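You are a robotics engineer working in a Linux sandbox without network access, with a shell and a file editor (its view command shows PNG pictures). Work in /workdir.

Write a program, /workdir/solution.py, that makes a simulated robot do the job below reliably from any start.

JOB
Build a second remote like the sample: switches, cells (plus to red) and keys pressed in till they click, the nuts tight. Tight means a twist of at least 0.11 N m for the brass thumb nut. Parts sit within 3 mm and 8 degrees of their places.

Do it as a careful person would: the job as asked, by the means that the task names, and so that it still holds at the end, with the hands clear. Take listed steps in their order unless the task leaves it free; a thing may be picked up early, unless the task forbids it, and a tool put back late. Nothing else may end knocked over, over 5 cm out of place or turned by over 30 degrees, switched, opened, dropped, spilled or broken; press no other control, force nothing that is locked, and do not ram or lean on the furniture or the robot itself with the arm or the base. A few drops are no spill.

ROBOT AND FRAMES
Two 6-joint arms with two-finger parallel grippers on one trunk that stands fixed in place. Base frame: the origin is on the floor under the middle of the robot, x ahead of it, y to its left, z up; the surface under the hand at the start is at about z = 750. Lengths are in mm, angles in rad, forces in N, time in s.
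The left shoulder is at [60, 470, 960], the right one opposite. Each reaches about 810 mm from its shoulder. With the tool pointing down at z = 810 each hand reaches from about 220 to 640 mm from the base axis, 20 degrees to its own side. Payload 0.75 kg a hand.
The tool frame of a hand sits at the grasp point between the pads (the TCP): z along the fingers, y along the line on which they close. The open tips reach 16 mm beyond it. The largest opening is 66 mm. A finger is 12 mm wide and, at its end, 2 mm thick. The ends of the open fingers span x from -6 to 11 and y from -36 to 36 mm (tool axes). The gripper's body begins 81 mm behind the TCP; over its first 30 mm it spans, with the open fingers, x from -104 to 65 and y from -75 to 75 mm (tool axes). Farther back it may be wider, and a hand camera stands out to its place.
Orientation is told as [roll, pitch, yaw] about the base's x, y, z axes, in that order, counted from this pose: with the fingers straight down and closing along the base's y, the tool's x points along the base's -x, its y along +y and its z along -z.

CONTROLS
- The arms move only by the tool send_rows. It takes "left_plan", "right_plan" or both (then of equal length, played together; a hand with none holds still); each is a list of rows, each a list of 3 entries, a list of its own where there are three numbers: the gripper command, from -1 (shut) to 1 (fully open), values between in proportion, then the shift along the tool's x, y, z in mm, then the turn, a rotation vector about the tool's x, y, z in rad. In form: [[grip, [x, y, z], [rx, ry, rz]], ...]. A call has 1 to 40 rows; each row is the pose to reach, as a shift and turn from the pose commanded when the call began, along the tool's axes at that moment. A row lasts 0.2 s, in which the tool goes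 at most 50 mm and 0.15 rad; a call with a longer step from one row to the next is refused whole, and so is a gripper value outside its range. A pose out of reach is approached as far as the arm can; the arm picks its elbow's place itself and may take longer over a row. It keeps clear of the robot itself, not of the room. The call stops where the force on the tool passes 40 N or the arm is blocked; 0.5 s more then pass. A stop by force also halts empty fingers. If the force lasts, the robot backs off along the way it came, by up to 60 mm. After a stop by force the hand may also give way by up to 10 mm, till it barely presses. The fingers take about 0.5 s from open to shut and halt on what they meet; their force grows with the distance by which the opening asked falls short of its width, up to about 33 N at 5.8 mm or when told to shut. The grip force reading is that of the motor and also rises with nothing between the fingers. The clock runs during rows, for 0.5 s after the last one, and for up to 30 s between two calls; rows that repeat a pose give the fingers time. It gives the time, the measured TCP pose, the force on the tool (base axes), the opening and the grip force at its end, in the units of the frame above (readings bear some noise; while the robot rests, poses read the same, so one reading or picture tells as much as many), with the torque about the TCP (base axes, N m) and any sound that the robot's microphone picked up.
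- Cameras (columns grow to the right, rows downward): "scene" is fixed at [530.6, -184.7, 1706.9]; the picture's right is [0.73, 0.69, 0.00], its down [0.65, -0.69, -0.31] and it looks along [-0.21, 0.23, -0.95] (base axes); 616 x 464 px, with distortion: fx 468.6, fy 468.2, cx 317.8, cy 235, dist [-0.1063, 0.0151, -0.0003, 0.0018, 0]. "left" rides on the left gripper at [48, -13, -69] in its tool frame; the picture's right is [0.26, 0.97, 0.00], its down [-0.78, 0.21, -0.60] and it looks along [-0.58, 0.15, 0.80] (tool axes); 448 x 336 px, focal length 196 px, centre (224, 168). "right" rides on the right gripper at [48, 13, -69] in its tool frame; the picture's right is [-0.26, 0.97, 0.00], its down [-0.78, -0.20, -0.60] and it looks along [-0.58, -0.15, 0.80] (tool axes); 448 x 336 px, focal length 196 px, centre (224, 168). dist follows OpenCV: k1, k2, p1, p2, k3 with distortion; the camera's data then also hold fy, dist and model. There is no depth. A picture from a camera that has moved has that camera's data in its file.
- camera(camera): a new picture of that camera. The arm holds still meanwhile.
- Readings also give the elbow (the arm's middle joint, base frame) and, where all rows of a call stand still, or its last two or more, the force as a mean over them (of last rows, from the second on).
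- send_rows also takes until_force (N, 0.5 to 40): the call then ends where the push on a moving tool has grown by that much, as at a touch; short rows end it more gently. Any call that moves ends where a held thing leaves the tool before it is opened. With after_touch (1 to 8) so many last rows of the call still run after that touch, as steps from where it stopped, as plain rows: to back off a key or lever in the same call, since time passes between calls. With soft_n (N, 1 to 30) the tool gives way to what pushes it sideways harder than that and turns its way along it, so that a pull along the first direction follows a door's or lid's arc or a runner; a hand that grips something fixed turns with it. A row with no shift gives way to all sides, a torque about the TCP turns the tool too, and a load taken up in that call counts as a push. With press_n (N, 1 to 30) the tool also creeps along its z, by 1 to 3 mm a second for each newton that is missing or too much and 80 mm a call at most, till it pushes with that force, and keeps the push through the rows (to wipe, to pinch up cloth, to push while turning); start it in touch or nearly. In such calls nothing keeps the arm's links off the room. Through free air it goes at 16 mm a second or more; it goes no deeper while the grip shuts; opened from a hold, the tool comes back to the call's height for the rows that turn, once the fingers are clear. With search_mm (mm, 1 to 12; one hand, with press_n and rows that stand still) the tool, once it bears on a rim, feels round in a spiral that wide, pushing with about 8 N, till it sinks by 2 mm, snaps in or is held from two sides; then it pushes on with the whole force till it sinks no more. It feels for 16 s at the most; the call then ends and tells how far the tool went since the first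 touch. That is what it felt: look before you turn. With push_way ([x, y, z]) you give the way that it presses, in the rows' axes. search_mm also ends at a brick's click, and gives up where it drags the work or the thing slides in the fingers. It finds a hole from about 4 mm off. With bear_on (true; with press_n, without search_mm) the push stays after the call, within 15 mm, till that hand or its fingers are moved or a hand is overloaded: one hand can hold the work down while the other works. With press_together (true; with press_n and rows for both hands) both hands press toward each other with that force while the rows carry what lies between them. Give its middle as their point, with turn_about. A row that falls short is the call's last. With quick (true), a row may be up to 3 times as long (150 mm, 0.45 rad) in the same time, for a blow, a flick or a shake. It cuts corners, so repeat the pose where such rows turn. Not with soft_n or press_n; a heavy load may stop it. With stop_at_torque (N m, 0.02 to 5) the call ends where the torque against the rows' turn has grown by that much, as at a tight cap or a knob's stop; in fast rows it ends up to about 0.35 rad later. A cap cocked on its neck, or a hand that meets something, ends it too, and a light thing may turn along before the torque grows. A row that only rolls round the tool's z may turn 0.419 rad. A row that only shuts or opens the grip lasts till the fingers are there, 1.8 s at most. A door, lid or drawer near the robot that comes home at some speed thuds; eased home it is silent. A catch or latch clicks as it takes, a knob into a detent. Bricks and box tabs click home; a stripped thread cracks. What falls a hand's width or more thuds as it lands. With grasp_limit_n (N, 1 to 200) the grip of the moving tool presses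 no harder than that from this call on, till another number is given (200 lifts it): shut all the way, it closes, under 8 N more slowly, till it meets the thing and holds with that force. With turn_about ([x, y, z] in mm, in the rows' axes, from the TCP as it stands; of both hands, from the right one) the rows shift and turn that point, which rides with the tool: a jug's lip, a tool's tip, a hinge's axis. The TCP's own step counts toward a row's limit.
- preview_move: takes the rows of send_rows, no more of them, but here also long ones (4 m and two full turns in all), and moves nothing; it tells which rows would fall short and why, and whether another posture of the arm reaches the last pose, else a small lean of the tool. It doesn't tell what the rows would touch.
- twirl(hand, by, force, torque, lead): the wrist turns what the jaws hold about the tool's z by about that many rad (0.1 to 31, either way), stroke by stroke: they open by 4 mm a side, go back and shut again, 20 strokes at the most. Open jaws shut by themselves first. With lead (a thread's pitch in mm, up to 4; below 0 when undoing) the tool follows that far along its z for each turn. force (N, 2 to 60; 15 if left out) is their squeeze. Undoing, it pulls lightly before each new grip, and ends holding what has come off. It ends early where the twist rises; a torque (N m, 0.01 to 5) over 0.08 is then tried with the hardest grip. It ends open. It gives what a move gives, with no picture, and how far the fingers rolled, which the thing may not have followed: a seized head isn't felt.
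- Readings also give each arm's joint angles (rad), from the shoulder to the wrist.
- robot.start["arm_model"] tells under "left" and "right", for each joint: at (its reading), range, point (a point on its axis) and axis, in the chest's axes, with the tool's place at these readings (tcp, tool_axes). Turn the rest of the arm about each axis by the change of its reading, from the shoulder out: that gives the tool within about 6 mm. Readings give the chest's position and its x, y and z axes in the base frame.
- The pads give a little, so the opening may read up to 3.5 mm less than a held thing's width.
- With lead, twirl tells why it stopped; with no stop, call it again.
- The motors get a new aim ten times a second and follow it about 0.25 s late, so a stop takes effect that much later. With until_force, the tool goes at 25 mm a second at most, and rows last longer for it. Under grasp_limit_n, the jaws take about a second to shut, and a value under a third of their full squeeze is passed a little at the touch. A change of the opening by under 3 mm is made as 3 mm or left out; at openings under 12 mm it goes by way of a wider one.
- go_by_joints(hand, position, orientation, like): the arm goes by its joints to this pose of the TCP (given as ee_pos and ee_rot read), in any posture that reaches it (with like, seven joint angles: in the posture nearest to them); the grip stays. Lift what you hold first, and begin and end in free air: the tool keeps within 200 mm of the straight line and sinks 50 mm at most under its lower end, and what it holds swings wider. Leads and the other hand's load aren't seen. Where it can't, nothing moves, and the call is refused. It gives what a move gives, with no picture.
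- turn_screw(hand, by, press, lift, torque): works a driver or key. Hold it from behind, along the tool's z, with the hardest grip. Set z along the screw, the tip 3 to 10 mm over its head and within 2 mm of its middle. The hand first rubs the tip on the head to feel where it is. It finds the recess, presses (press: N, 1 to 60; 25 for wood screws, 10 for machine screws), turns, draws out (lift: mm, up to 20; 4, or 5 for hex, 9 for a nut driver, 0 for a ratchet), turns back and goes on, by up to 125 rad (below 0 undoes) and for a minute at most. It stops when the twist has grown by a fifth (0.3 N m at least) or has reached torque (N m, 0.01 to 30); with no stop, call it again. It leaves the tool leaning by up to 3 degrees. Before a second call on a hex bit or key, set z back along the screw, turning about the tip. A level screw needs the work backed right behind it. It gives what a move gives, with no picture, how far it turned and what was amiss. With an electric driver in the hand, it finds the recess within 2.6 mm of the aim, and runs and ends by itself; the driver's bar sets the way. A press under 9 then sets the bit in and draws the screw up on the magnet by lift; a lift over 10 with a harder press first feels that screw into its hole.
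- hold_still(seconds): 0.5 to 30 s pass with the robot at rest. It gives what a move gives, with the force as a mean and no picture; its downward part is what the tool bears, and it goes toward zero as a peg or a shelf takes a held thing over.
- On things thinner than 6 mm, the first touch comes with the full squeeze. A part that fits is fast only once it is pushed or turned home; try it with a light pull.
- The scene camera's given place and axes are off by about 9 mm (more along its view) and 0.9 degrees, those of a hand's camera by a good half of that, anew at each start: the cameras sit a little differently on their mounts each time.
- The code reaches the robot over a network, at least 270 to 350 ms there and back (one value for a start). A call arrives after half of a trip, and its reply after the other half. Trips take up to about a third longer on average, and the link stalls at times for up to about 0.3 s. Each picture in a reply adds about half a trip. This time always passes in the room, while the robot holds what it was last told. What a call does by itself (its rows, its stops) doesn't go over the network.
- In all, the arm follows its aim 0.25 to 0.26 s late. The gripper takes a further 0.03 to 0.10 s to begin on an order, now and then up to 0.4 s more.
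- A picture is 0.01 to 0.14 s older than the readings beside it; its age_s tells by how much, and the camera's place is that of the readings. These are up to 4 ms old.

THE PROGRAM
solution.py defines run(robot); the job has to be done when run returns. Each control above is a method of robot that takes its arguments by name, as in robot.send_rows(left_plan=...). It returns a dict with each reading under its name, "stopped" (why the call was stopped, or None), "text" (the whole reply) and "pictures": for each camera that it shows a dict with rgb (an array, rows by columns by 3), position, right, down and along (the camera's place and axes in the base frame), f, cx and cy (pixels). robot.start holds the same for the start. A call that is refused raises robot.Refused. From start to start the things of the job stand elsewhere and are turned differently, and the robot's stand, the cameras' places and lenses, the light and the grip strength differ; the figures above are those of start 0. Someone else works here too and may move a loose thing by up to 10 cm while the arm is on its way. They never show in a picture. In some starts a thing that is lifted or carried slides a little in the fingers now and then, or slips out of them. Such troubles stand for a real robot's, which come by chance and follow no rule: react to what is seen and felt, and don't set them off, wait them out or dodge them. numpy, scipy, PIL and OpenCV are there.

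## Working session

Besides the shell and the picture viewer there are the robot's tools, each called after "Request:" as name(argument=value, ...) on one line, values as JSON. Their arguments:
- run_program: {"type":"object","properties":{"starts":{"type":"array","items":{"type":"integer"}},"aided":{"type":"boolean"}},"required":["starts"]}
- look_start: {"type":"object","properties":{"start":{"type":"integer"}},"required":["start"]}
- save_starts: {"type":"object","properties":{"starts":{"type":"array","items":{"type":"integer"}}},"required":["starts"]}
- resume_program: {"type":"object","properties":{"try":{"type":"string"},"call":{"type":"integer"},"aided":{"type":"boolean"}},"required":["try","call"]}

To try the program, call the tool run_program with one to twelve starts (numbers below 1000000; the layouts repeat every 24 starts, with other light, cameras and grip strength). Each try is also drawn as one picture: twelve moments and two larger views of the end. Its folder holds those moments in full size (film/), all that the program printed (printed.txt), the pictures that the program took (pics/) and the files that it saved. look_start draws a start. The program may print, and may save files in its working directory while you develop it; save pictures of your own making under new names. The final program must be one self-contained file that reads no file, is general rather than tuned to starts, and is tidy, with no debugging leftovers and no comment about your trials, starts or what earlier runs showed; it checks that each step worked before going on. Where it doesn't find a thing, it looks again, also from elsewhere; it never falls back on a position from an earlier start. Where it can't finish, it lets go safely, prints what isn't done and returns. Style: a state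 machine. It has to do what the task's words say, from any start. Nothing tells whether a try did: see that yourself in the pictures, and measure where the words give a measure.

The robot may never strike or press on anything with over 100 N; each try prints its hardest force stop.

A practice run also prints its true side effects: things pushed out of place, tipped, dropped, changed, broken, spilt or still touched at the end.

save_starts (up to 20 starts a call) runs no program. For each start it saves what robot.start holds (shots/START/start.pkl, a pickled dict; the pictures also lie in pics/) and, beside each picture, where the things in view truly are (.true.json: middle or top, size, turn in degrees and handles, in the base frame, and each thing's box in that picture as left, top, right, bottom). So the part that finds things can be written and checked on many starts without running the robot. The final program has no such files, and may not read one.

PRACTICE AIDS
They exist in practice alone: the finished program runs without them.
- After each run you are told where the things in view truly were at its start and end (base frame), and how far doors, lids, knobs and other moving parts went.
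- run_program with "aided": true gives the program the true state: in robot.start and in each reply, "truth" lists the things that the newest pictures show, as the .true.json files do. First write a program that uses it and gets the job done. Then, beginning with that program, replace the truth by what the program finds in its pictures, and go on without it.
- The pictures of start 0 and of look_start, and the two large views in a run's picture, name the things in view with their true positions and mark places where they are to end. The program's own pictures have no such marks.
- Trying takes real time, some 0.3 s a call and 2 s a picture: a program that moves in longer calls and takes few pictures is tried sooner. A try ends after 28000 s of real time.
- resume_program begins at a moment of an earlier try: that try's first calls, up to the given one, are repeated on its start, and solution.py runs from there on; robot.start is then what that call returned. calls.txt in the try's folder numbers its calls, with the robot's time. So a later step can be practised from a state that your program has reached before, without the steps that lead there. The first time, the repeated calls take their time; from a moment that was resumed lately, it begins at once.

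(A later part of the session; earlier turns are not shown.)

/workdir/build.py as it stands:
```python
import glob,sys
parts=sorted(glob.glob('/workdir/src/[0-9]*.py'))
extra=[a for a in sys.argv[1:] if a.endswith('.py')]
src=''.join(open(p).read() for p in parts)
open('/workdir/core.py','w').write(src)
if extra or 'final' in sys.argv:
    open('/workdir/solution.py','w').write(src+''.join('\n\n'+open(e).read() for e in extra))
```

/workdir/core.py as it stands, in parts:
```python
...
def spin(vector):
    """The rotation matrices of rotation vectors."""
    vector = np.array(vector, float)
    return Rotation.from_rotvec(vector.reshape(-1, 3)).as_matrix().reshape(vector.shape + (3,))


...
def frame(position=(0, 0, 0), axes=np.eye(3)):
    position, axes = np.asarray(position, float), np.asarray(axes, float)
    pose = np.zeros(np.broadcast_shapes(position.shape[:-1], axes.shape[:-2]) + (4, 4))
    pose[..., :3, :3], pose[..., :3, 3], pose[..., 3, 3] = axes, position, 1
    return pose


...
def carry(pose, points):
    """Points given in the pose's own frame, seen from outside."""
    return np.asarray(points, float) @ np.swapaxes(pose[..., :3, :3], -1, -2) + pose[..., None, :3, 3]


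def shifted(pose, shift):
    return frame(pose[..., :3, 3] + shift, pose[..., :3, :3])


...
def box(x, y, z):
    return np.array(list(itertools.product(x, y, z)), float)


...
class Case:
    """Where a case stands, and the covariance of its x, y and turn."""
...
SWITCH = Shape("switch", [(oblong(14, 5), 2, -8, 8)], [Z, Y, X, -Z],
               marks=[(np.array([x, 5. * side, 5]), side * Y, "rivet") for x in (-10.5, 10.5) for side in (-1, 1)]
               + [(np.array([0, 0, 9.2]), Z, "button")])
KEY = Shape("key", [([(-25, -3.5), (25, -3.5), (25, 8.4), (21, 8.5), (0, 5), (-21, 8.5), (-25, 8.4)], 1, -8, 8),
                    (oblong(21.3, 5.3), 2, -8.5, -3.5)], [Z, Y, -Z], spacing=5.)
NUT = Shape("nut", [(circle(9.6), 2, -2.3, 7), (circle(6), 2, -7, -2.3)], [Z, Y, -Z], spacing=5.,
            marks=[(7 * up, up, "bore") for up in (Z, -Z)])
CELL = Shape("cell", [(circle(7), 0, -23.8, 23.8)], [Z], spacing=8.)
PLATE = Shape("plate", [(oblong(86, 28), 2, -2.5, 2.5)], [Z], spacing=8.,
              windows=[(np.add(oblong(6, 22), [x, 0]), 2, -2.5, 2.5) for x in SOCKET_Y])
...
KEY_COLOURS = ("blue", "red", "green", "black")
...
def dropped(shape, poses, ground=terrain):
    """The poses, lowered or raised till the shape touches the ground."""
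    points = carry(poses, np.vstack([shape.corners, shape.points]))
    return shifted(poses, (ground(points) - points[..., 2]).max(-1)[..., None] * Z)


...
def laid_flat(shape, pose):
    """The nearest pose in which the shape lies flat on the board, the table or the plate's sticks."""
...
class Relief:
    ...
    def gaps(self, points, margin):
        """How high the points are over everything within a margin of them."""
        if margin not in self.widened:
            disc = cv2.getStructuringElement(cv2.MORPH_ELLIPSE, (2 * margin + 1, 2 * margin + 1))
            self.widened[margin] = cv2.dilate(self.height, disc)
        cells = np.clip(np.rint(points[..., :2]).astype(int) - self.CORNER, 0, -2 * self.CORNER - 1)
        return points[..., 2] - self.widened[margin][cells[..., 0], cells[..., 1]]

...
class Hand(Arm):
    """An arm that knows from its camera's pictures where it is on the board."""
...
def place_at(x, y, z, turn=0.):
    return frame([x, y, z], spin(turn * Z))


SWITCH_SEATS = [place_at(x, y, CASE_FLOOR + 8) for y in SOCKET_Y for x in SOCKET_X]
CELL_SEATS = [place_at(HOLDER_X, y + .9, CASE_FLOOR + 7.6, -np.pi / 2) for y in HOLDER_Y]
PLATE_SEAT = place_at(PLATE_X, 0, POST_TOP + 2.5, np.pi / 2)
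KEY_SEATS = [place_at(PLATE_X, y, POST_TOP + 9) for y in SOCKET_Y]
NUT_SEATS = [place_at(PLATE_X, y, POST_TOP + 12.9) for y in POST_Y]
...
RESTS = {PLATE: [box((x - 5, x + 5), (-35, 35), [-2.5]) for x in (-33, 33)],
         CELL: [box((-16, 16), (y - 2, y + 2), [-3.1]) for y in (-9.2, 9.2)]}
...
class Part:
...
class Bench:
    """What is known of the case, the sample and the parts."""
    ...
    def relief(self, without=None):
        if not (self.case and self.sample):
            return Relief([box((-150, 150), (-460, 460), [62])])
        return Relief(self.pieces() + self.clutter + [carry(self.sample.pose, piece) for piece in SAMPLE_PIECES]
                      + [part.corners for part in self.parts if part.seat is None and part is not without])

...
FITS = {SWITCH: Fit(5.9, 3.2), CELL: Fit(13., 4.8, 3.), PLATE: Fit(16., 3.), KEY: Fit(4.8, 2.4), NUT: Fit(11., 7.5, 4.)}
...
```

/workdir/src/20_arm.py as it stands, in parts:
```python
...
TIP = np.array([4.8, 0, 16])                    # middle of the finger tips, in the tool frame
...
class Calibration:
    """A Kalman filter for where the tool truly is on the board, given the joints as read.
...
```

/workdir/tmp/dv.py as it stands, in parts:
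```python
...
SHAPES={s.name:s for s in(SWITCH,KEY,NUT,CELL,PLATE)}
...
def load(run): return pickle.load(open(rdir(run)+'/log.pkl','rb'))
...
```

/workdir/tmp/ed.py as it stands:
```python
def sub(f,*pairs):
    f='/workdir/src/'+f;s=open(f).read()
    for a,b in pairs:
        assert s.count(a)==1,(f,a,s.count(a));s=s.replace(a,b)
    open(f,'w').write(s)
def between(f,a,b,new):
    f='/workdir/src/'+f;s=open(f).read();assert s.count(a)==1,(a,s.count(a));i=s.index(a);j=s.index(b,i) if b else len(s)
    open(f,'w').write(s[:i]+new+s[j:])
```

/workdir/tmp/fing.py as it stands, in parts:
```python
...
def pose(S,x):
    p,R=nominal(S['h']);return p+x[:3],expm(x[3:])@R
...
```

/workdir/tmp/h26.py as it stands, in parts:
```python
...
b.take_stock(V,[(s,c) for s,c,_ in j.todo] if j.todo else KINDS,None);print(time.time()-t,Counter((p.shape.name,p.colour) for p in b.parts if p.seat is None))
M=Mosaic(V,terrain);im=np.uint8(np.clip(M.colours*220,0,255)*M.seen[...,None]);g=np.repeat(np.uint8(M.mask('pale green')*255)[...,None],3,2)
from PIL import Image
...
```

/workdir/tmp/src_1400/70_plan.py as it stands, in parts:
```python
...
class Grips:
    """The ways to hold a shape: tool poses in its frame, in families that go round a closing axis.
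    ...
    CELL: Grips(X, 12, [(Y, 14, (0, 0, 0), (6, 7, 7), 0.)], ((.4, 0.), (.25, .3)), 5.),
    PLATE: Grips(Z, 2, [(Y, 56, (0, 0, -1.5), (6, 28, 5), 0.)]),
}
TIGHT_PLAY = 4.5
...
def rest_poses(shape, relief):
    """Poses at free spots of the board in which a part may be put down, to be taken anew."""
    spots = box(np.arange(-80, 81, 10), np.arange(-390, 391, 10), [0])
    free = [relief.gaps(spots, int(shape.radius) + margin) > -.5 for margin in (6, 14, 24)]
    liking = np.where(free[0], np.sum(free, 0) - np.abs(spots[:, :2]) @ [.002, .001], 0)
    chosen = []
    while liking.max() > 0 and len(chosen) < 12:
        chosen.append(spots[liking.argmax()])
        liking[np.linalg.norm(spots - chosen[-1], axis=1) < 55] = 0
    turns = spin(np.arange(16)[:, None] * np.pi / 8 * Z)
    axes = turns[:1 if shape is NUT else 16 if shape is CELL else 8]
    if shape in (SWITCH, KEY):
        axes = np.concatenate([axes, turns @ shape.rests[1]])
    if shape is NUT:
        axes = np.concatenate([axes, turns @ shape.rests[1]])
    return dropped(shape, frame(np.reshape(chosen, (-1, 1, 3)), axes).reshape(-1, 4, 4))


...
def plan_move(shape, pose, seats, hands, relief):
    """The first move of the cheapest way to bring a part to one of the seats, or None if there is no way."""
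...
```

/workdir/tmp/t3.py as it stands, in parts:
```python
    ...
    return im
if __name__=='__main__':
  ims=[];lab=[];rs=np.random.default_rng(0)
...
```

```bash
cd /workdir/tmp && cat > e.py <<'E'
from ed import *
sub('70_plan.py',('''    PLATE: Grips(Z, 2, [(Y, 56, (0, 0, -1.5), (6, 28, 5), 0.)]),
''','''    PLATE: Grips(Z, 1, [(side * Y, 56, (x, 0, -1.5), (6, 28, 5), abs(x) / 100)
                        for side in (-1, 1) for x in (-75, -52, -16, 0, 16, 52, 75)], ((.2, 0.), (-.3, .3))),
'''),
('''    free = [relief.gaps(spots, int(shape.radius) + margin) > -.5 for margin in (6, 14, 24)]
''','''    offsets, radius = (box([0], (-64, -22, 22, 64), [0]), 32) if shape is PLATE else ([0 * X], int(shape.radius))
    free = [(relief.gaps(spots[:, None] + offsets, radius + margin) > -.5).all(1) for margin in (6, 14, 24)]
'''),
('''    axes = turns[:1 if shape is NUT else 16 if shape is CELL else 8]
    if shape in (SWITCH, KEY):
        axes = np.concatenate([axes, turns @ shape.rests[1]])
    if shape is NUT:
        axes = np.concatenate([axes, turns @ shape.rests[1]])
''','''    axes = {NUT: turns[:1], PLATE: turns[4:5], CELL: turns}.get(shape, turns[:8])
    if shape in (SWITCH, KEY, NUT):
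        axes = np.concatenate([axes, turns @ shape.rests[1]])
'''))
E
python3 e.py && cd .. && python3 build.py && cat > tmp/dry.py <<'E'
from dv import *
import json
def setup(s):
    T=json.load(open(sorted(glob.glob(f'/workdir/shots/{s}/pics/*scene*.true.json'))[0]))['things'];start=pickle.load(open(f'/workdir/shots/{s}/start.pkl','rb'))
    class R: pass
    r=R();r.start=start;O=np.array([t['centre'] for t in T if 'plate' in t['name']][0])+[-60,220,-11]
    hands=[Hand(r,n) for n in('left','right')]
    for h in hands: h.calibration=Calibration(h.side,np.r_[O,0],[1]*4)
    b=Bench();b.case=Case(place_at(10,0,0));b.sample=Case(place_at(10,330,0))
    for t in T:
        sh=next((v for k,v in(('plate',PLATE),('switch',SWITCH),('cell',CELL),('nut',NUT),('rocker',KEY)) if k in t['name']),None)
        if sh is None: continue
        col={'clear':'pale green','key':'black'}.get(t['name'].split()[0],t['name'].split()[0])
        a=np.radians(t['yaw']);tilt=np.radians(t['tilt'])
        ax=spin(a*Z) if sh in(CELL,) else spin(np.pi/2*Z) if sh is PLATE else spin((a+np.pi/2)*Z)@spin(tilt*X)
        p=Part(sh,col,frame(np.array(t['centre'])-O,ax))
        if sh is not PLATE: p.pose=dropped(sh,p.pose)
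        b.parts.append(p);b.clutter+=[carry(p.pose,x) for x in RESTS.get(sh,[])]
    return hands,b
if __name__=='__main__':
  only=[SHAPES[a] for a in sys.argv[1].split(',')]
  for s in map(int,sys.argv[2:]) if sys.argv[2:] else range(24):
    hands,b=setup(s);o=[]
    for sh,seats in((SWITCH,SWITCH_SEATS),(CELL,CELL_SEATS),(PLATE,[PLATE_SEAT]),(KEY,KEY_SEATS),(NUT,NUT_SEATS)):
        seats=list(seats);parts=sorted([p for p in b.parts if p.shape is sh],key=lambda p:np.linalg.norm(p.place))
        for p in parts:
            mine=[seats[KEY_COLOURS.index(p.colour)]] if sh is KEY else seats;w=sh.name[0].upper()+':';k=0
            for _ in range(5 if sh in only else 0):
                pl=plan_move(sh,p.pose,shifted(b.case.pose@np.array(mine),FITS[sh].release*Z),hands,b.relief(p))
                if not pl: w+='NONE';break
                w+=pl.hand.name[0]+(f'{carry(pl.grip,[TIP])[0,0]:.0f}/{np.arccos(-pl.grip[2,2]):.2f}' if sh is PLATE else '');k=pl.seat
                if k is not None: break
                p.pose=laid_flat(sh,pl.goal)
            p.seat=mine[k or 0] if sh is KEY else seats.pop(k or 0)
            if sh in only:o.append(w)
    print(s,' '.join(o),flush=True)
E
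python3 tmp/dry.py plate,cell,key,nut
```

```text
0 C:rl C:rl P:l75/0.17 K:l K:rl K:rl N:r N:rl
1 C:r C:rl P:r-52/0.09 K:l K:l K:r N:r N:rl
2 C:r C:rl P:r-16/0.17 K:l K:rl K:r N:r N:rl
3 C:rl C:rl P:l75/0.17 K:l K:l K:rl N:l N:rl
4 C:r C:rl P:r-75/0.09 K:lll K:r K:rl N:r N:rl
5 C:rl C:rl P:r-75/0.17 K:l K:r K:rl N:r N:rl
6 C:r C:rl P:r-52/0.09 K:l K:l K:rll N:r N:NONE
7 C:rl C:rl P:l-0/0.09 K:l K:l K:rl N:l N:rl
8 C:rl C:rl P:r-75/0.26 K:l K:rl K:rl N:r N:rl
9 C:r C:rl P:r-52/0.09 K:l K:l K:r N:r N:rl
10 C:rl C:rl P:r-75/0.44 K:l K:l K:rl N:r N:rl
11 C:rl C:rl P:r-75/0.17 K:r K:rl K:rl N:r N:rl
12 C:rl C:rl P:r-75/0.26 K:l K:rl K:rl N:r N:rll
13 C:rl C:rl P:l75/0.17 K:lll K:rl K:rl N:ll N:rl
14 C:rl C:rl P:l-0/0.09 K:l K:l K:rl N:l N:rl
15 C:rl C:rl P:r-75/0.17 K:lrl K:l K:r N:r N:rl
16 C:rl C:rl P:l75/0.17 K:l K:l K:rl N:l N:l
17 C:r C:rl P:r-16/0.17 K:l K:r K:rl N:r N:rl
18 C:rl C:rl P:r-75/0.26 K:rl K:rl K:rl N:r N:rl
19 C:r C:rl P:r-16/0.17 K:rl K:r K:r N:r N:rl
20 C:rl C:rl P:l0/0.00 K:l K:l K:rrl N:rl N:rrl
21 C:rl C:rl P:l75/0.17 K:l K:l K:l N:rl N:rl
22 C:r C:rl P:r-75/0.09 K:r K:rl K:rl N:r N:rl
23 C:rl C:rl P:l75/0.17 K:l K:l K:l N:rl N:rl
```

```bash
cd /workdir; wc -l src/*.py; cat exp/cfg.py; cat src/10_base.py src/20_arm.py
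```

```text
    92 src/10_base.py
   245 src/20_arm.py
   200 src/30_view.py
   204 src/40_board.py
   294 src/50_parts.py
   218 src/60_hand.py
   152 src/70_plan.py
   227 src/75_bench.py
   539 src/80_job.py
     4 src/90_run.py
  2175 total
RESUME = None
def STOP(job, state, n):
    if job.todo and not hasattr(job, 'variant'):
        job.variant = int(round(job.robot.start['left_ee_pos'][0] * 10)) % 3 == 0
        if job.variant:
            job.todo = [t for s in (PLATE, NUT, KEY) for t in job.todo if t[0] is s]; print('variant: plate nuts keys')
    return job.setbacks > 6 or n > 420 or sum(p.setbacks for p in job.bench.parts if p.shape is KEY) > 1
"""Builds a second remote like the sample.

Lengths are in mm, angles in rad and forces in N. Poses are 4 x 4 matrices in the frame of the
project board: the origin is the middle of its top, y runs along it and z points up. A step is a
small change of a pose: a shift, then a turn about the pose's own origin, both in board axes.
"""
import itertools
from collections import Counter

import cv2
import numpy as np
from scipy.linalg import block_diag
from scipy.spatial import ConvexHull
from scipy.spatial.transform import Rotation


# ---------------------------------------------------------------------------- geometry

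X, Y, Z = np.eye(3)


class Setback(Exception):
    """A step did not work."""


def unit(vector):
    return vector / (np.linalg.norm(vector, axis=-1, keepdims=True) + 1e-12)


def spin(vector):
    """The rotation matrices of rotation vectors."""
    vector = np.array(vector, float)
    return Rotation.from_rotvec(vector.reshape(-1, 3)).as_matrix().reshape(vector.shape + (3,))


def spin_of(axes):
    return Rotation.from_matrix(axes).as_rotvec()


def frame(position=(0, 0, 0), axes=np.eye(3)):
    position, axes = np.asarray(position, float), np.asarray(axes, float)
    pose = np.zeros(np.broadcast_shapes(position.shape[:-1], axes.shape[:-2]) + (4, 4))
    pose[..., :3, :3], pose[..., :3, 3], pose[..., 3, 3] = axes, position, 1
    return pose


def inverse(pose):
    axes = np.swapaxes(pose[..., :3, :3], -1, -2)
    return frame(-(axes @ pose[..., :3, 3:])[..., 0], axes)


def carry(pose, points):
    """Points given in the pose's own frame, seen from outside."""
    return np.asarray(points, float) @ np.swapaxes(pose[..., :3, :3], -1, -2) + pose[..., None, :3, 3]


def shifted(pose, shift):
    return frame(pose[..., :3, 3] + shift, pose[..., :3, :3])


def stepped(pose, step):
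    return frame(pose[:3, 3] + step[:3], spin(step[3:]) @ pose[:3, :3])


def step_between(start, end):
    return np.r_[end[:3, 3] - start[:3, 3], spin_of(end[:3, :3] @ start[:3, :3].T)]


def spread(shift, turn):
    """The covariance of a step with these standard deviations."""
    return np.diag(np.r_[np.ones(3) * shift, np.ones(3) * turn] ** 2)


def box(x, y, z):
    return np.array(list(itertools.product(x, y, z)), float)


def drum(radius, low, high, sides=20):
    """The corners of a round piece about the z axis."""
    angles = np.arange(sides) * 2 * np.pi / sides
    return np.array([(radius * np.cos(a), radius * np.sin(a), z) for z in (low, high) for a in angles])


def robust_solve(slopes, offsets, weights, prior, prior_step, scales):
    """The step that best explains the offsets (px), ignoring strays, and its covariance."""
    known = np.linalg.inv(prior)
    step = np.zeros(len(prior))
    for scale in scales:
        trust = weights / (1 + ((offsets - slopes @ step) / scale) ** 2) ** 2 / np.maximum(scale, .6) ** 2
        covariance = np.linalg.inv(slopes.T @ (slopes * trust[:, None]) + known)
        step = covariance @ (slopes.T @ (trust * offsets) + known @ prior_step)
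    return step, covariance


# ---------------------------------------------------------------------------- the arms

POINT_DOWN = np.diag([-1., 1., -1.])
JOINT_LOW = np.array([-1.6, -1.2, .45, -2.0, .35, -2.9])
JOINT_HIGH = np.array([2.0, 1.17, 2.9, 2.0, 2.1, 2.9])
UPPER_ARM, FOREARM, HAND = np.array([59.55, 0, 300]), 300., 200.
TIP = np.array([4.8, 0, 16])                    # middle of the finger tips, in the tool frame
WIDEST = 66.
STIFFNESS = np.array([43, 265, 227, 100, 100, 30]) * 1000.     # of the joints, in N mm per rad


def shoulder(side):
    return np.array([60., 470. * side, 960.])


def chain(side, joints):
    """The joints' points and axes and the tool's pose, in the base frame."""
    turns = spin(np.array([-side * Z, Y, Y, -side * Z, Y, -side * Z]) * joints[:, None])
    links = list(itertools.accumulate(turns, np.matmul))
    elbow = shoulder(side) + links[1] @ UPPER_ARM
    wrist = elbow + FOREARM * links[2][:, 2]
    points = np.array([shoulder(side)] * 2 + [elbow] + [wrist] * 3)
    axes = np.array([-side * Z, links[1][:, 1], links[2][:, 1],
                     -side * links[3][:, 2], links[4][:, 1], -side * links[5][:, 2]])
    return points, axes, frame(wrist + HAND * links[5][:, 2], links[5])


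def jacobian(side, joints):
    points, axes, tool = chain(side, joints)
    return np.vstack([np.cross(axes, tool[:3, 3] - points).T, axes.T])


def joints_at(side, tool):
    """The joint angles for tool poses in the base frame; a stretched elbow where out of reach."""
    wrist = tool[..., :3, 3] - HAND * tool[..., :3, 2] - shoulder(side)
    upper, crook = np.linalg.norm(UPPER_ARM), np.arctan2(UPPER_ARM[0], UPPER_ARM[2])
    bend = np.arccos(np.clip(((wrist ** 2).sum(-1) - upper ** 2 - FOREARM ** 2) / (2 * upper * FOREARM), -1, 1))
    heading = np.arctan2(wrist[..., 1], wrist[..., 0])
    lean = (np.arctan2(np.hypot(wrist[..., 0], wrist[..., 1]), wrist[..., 2]) - crook
            - np.arctan2(FOREARM * np.sin(bend), upper + FOREARM * np.cos(bend)))
    rest = spin(-(lean + bend + crook)[..., None] * Y) @ spin(-heading[..., None] * Z) @ tool[..., :3, :3]
    return np.stack([-side * heading, lean, bend + crook,
                     -side * np.arctan2(rest[..., 1, 2], rest[..., 0, 2]),
                     np.arccos(np.clip(rest[..., 2, 2], -1, 1)),
                     -side * np.arctan2(rest[..., 2, 1], -rest[..., 2, 0])], -1)


def friction_band(side, joints):
    """Where each joint rests from its command: the middle and half the width of that band."""
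    lever = -jacobian(side, joints)[2] / 500
    middle = np.array([0, 26.2 * lever[1], 6.2, 15.9 * lever[3], 13.5 * lever[4], -1])
    half = np.array([3., 6.5 + 14.5 * lever[1], 7.5, 2., 4., 2.5])
    return middle / 1000, half / 1000


class Calibration:
    """A Kalman filter for where the tool truly is on the board, given the joints as read.

    Its state: the board's place and turn in the base frame (4), each joint's offset, sag and
    gain (18), and a remainder that holds only near the posture of the last picture (6).
    """
    REMAINDER = spread(.7, .003)

    def __init__(self, side, board, doubt):
        self.side = side
        self.state = np.r_[board, np.zeros(24)]
        joint_doubt = np.r_[[.02] * 3, [.05] * 3, [.01] * 6, [.005] * 6]
        self.covariance = np.diag(np.r_[doubt, joint_doubt, np.sqrt(np.diag(self.REMAINDER))] ** 2)
        self.posture = np.full(6, 9.)

    @property
    def board(self):
        return frame(self.state[:3], spin(self.state[3] * Z))

    def terms(self, joints):
        points, axes, tool = chain(self.side, joints)
        lever = np.cross(axes, points - tool[:3, 3] + 110 * tool[:3, 2])[:, 2] / 300
        return np.hstack([np.eye(6), np.diag(lever), np.diag(joints - [.7, 0, 1.7, 0, 1.2, 0])])

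    def nearness(self, joints):
        return np.exp(-((joints - self.posture) ** 2).sum() / .3)

    def tool(self, joints):
        true_joints = joints + self.terms(joints) @ self.state[4:22]
        pose = inverse(self.board) @ chain(self.side, true_joints)[2]
        return stepped(pose, self.nearness(joints) * self.state[22:])

    def rough_joints(self, tool):
        return joints_at(self.side, self.board @ tool) - self.state[4:10]

    def joints(self, tool):
        aim = joints = self.rough_joints(tool)
        for _ in range(3):
            miss = aim - self.rough_joints(self.tool(joints))
            joints = joints + (miss + np.pi) % (2 * np.pi) - np.pi
        return joints

    def expect(self, joints):
        """The tool's pose and its covariance, before a picture is taken."""
        near = self.nearness(joints)
        fade = np.r_[np.ones(22), np.full(6, near)]
        self.state *= fade
        self.covariance *= np.outer(fade, fade)
        self.covariance[22:, 22:] += (1 - near ** 2) * self.REMAINDER + spread(.2, .001)
        self.posture = joints
        tool = self.tool(joints)
        to_board = np.kron(np.eye(2), self.board[:3, :3].T)
        self.slopes = np.c_[-to_board[:, :3], -np.r_[np.cross(Z, tool[:3, 3]), Z],
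                            to_board @ jacobian(self.side, joints) @ self.terms(joints), np.eye(6)]
        return tool, self.slopes @ self.covariance @ self.slopes.T

    def learn(self, step, covariance):
        """Takes in what the picture made of the expected pose."""
        expected = self.slopes @ self.covariance @ self.slopes.T
        gain = self.covariance @ self.slopes.T @ np.linalg.inv(expected)
        self.state += gain @ step
        self.covariance -= gain @ (expected - covariance) @ gain.T


class Arm:
    """Moves one arm, allowing for the sag and the friction of its joints."""

    def __init__(self, robot, name):
        self.robot, self.name = robot, name
        self.side = 1 if name == "left" else -1
        self.calibration = None
        self.grip = WIDEST
        self.heard = ""
        self.load = np.zeros((0, 3))            # the corners of the part that it holds, in the tool frame
        self.take_in(robot.start)
        self.reset_command()
        along = unit(np.array([-.577, .153 * self.side, .802]))
        down = unit(np.cross(along, [.258 * self.side, .966, 0]))
        self.mount = frame([47.8, -12.7 * self.side, -69.6], np.c_[np.cross(down, along), down, along])

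    def take_in(self, reply):
        self.reply = reply
        self.heard += str(reply.get("heard", ""))
        axes = Rotation.from_euler("xyz", reply[self.name + "_ee_rot"]).as_matrix() @ POINT_DOWN
        self.joints = joints_at(self.side, frame(reply[self.name + "_ee_pos"], axes))
        self.opening = reply[self.name + "_grip_width"]
        self.force = np.array(reply.get(self.name + "_mean force", reply[self.name + "_ft_force"]))
        self.twist = -axes[:, 2] @ reply[self.name + "_ft_torque"]      # N m against a turn about the tool's z

    @property
    def tool(self):
        return self.calibration.tool(self.joints)

    def send(self, commands, grips=None, **options):
        """Plays joint commands, one a row, with more rows put in where a step is too long."""
        poses, openings = [], []
        for joints, grip in zip(commands, np.broadcast_to(self.grip if grips is None else grips, len(commands))):
            last = poses[-1] if poses else self.command
            step = step_between(last, chain(self.side, joints)[2])
            only_rolls = np.linalg.norm(np.r_[step[:3], np.cross(step[3:], last[:3, 2])]) < 1e-6
            count = 1 + int(max(np.linalg.norm(step[:3]) / 49, np.linalg.norm(step[3:]) / (.41 if only_rolls else .148)))
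            poses += [stepped(last, step * (k + 1) / count) for k in range(count)]
            openings += [grip] * count
        for first in range(0, len(poses), 40):
            relative = inverse(self.command) @ np.array(poses[first:first + 40])
            rows = [[float(2 * grip / WIDEST - 1), pose[:3, 3].tolist(), spin_of(pose[:3, :3]).tolist()]
                    for pose, grip in zip(relative, openings[first:])]
            self.take_in(self.robot.send_rows(**{self.name + "_plan": rows}, **options))
            self.command, self.grip = poses[first + len(rows) - 1], openings[first + len(rows) - 1]
            if self.reply["stopped"]:
                self.reset_command()
                if "now the measured one" in self.reply["stopped"]:
                    self.command = chain(self.side, self.joints)[2]
                raise Setback(f"the {self.name} arm was {self.reply['stopped']}")
            if "out of reach" in self.reply["text"]:
                self.reset_command()

    def reset_command(self, share=1.):
        """Shifts the pose believed to be commanded toward the one that the joints' rest points to."""
        resting = chain(self.side, self.joints - friction_band(self.side, self.joints)[0])[2]
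        self.command = resting if share == 1 else stepped(self.command, share * step_between(self.command, resting))
        self.trust = 1 if share == 1 else self.trust + 1

    def follow(self, path, grip=None):
        """Draws the joints along a path through free air."""
        self.send(self.leading(path), grip)
        self.reset_command(max(1 / (self.trust + .5), .25))

    def leading(self, path):
        """The commands that draw the joints along a path and then leave them at rest there."""
        commands, lead = [], np.zeros(6)
        for before, joints in zip([self.joints] + list(path), path):
            middle, half = friction_band(self.side, joints)
            lead = np.clip(lead + (joints - before) / .0015, -1, 1)
            commands.append(joints - middle + lead * half)
        return commands + [commands[-1]] * 2 + [path[-1] - middle]

    def line(self, start, goal, pace):
        step = step_between(start, goal)
        count = 1 + int(max(np.linalg.norm(step[:3]) / pace, np.linalg.norm(step[3:]) / .1))
        return [self.calibration.joints(stepped(start, step * (k + 1) / count)) for k in range(count)]

    def move(self, goal, pace=10., grip=None):
        """Goes straight to a pose, pace mm a row."""
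        self.follow(self.line(self.tool, goal, pace), grip)

    def miss(self, goal):
        """How far the load, or else the finger tips, are along each axis from where they would be at the goal."""
        points = self.load if len(self.load) else [TIP]
        return np.abs(carry(goal, points) - carry(self.tool, points)).max(0)

    def settle(self, goal, tolerance=(.5, .5, 1.), tries=4):
        for _ in range(tries):
            if (self.miss(goal) < tolerance).all():
                break
            self.move(goal)

    def set_grip(self, opening, rows=1, **options):
        self.send([joints_at(self.side, self.command)] * rows, opening, **options)

    def lower(self, *goals, pace=2.):
        """Goes straight from pose to pose; what is in the way is pressed lightly, as the joints are soft."""
        self.send(self.leading([joints for start, goal in zip((self.tool,) + goals, goals)
                                for joints in self.line(start, goal, pace)])[:-1])

    def tip_slopes(self):
        """The finger tips' step for a turn of each joint."""
        slopes = np.kron(np.eye(2), self.calibration.board[:3, :3].T) @ jacobian(self.side, self.joints)
        slopes[:3] += np.cross(slopes[3:].T, self.tool[:3, :3] @ TIP).T
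        return slopes

    def pressing(self, force):
        """The command with which the tips press straight down where they are."""
        middle, half = friction_band(self.side, self.joints)
        levers = -self.tip_slopes()[2]
        return self.joints - middle + levers * force / STIFFNESS + .7 * half * np.clip(levers * force / 300, -1, 1)

    def press(self, force, aside=(0, 0)):
        self.send([self.pressing(force) + np.linalg.solve(self.tip_slopes(), np.r_[aside, 0, 0, 0, 0])] * 2)

    def relax(self):
        """Takes all push off the joints."""
        self.send([self.pressing(0)])

    def roll(self, turn, pace):
        """Turns the wrist alone, clockwise as seen from behind, pace rad a row at the most."""
        turns = np.linspace(0, turn, 2 + int(abs(turn) / pace))[1:]
        self.send(joints_at(self.side, self.command) - np.outer(turns, self.side * np.eye(6)[5]))
```

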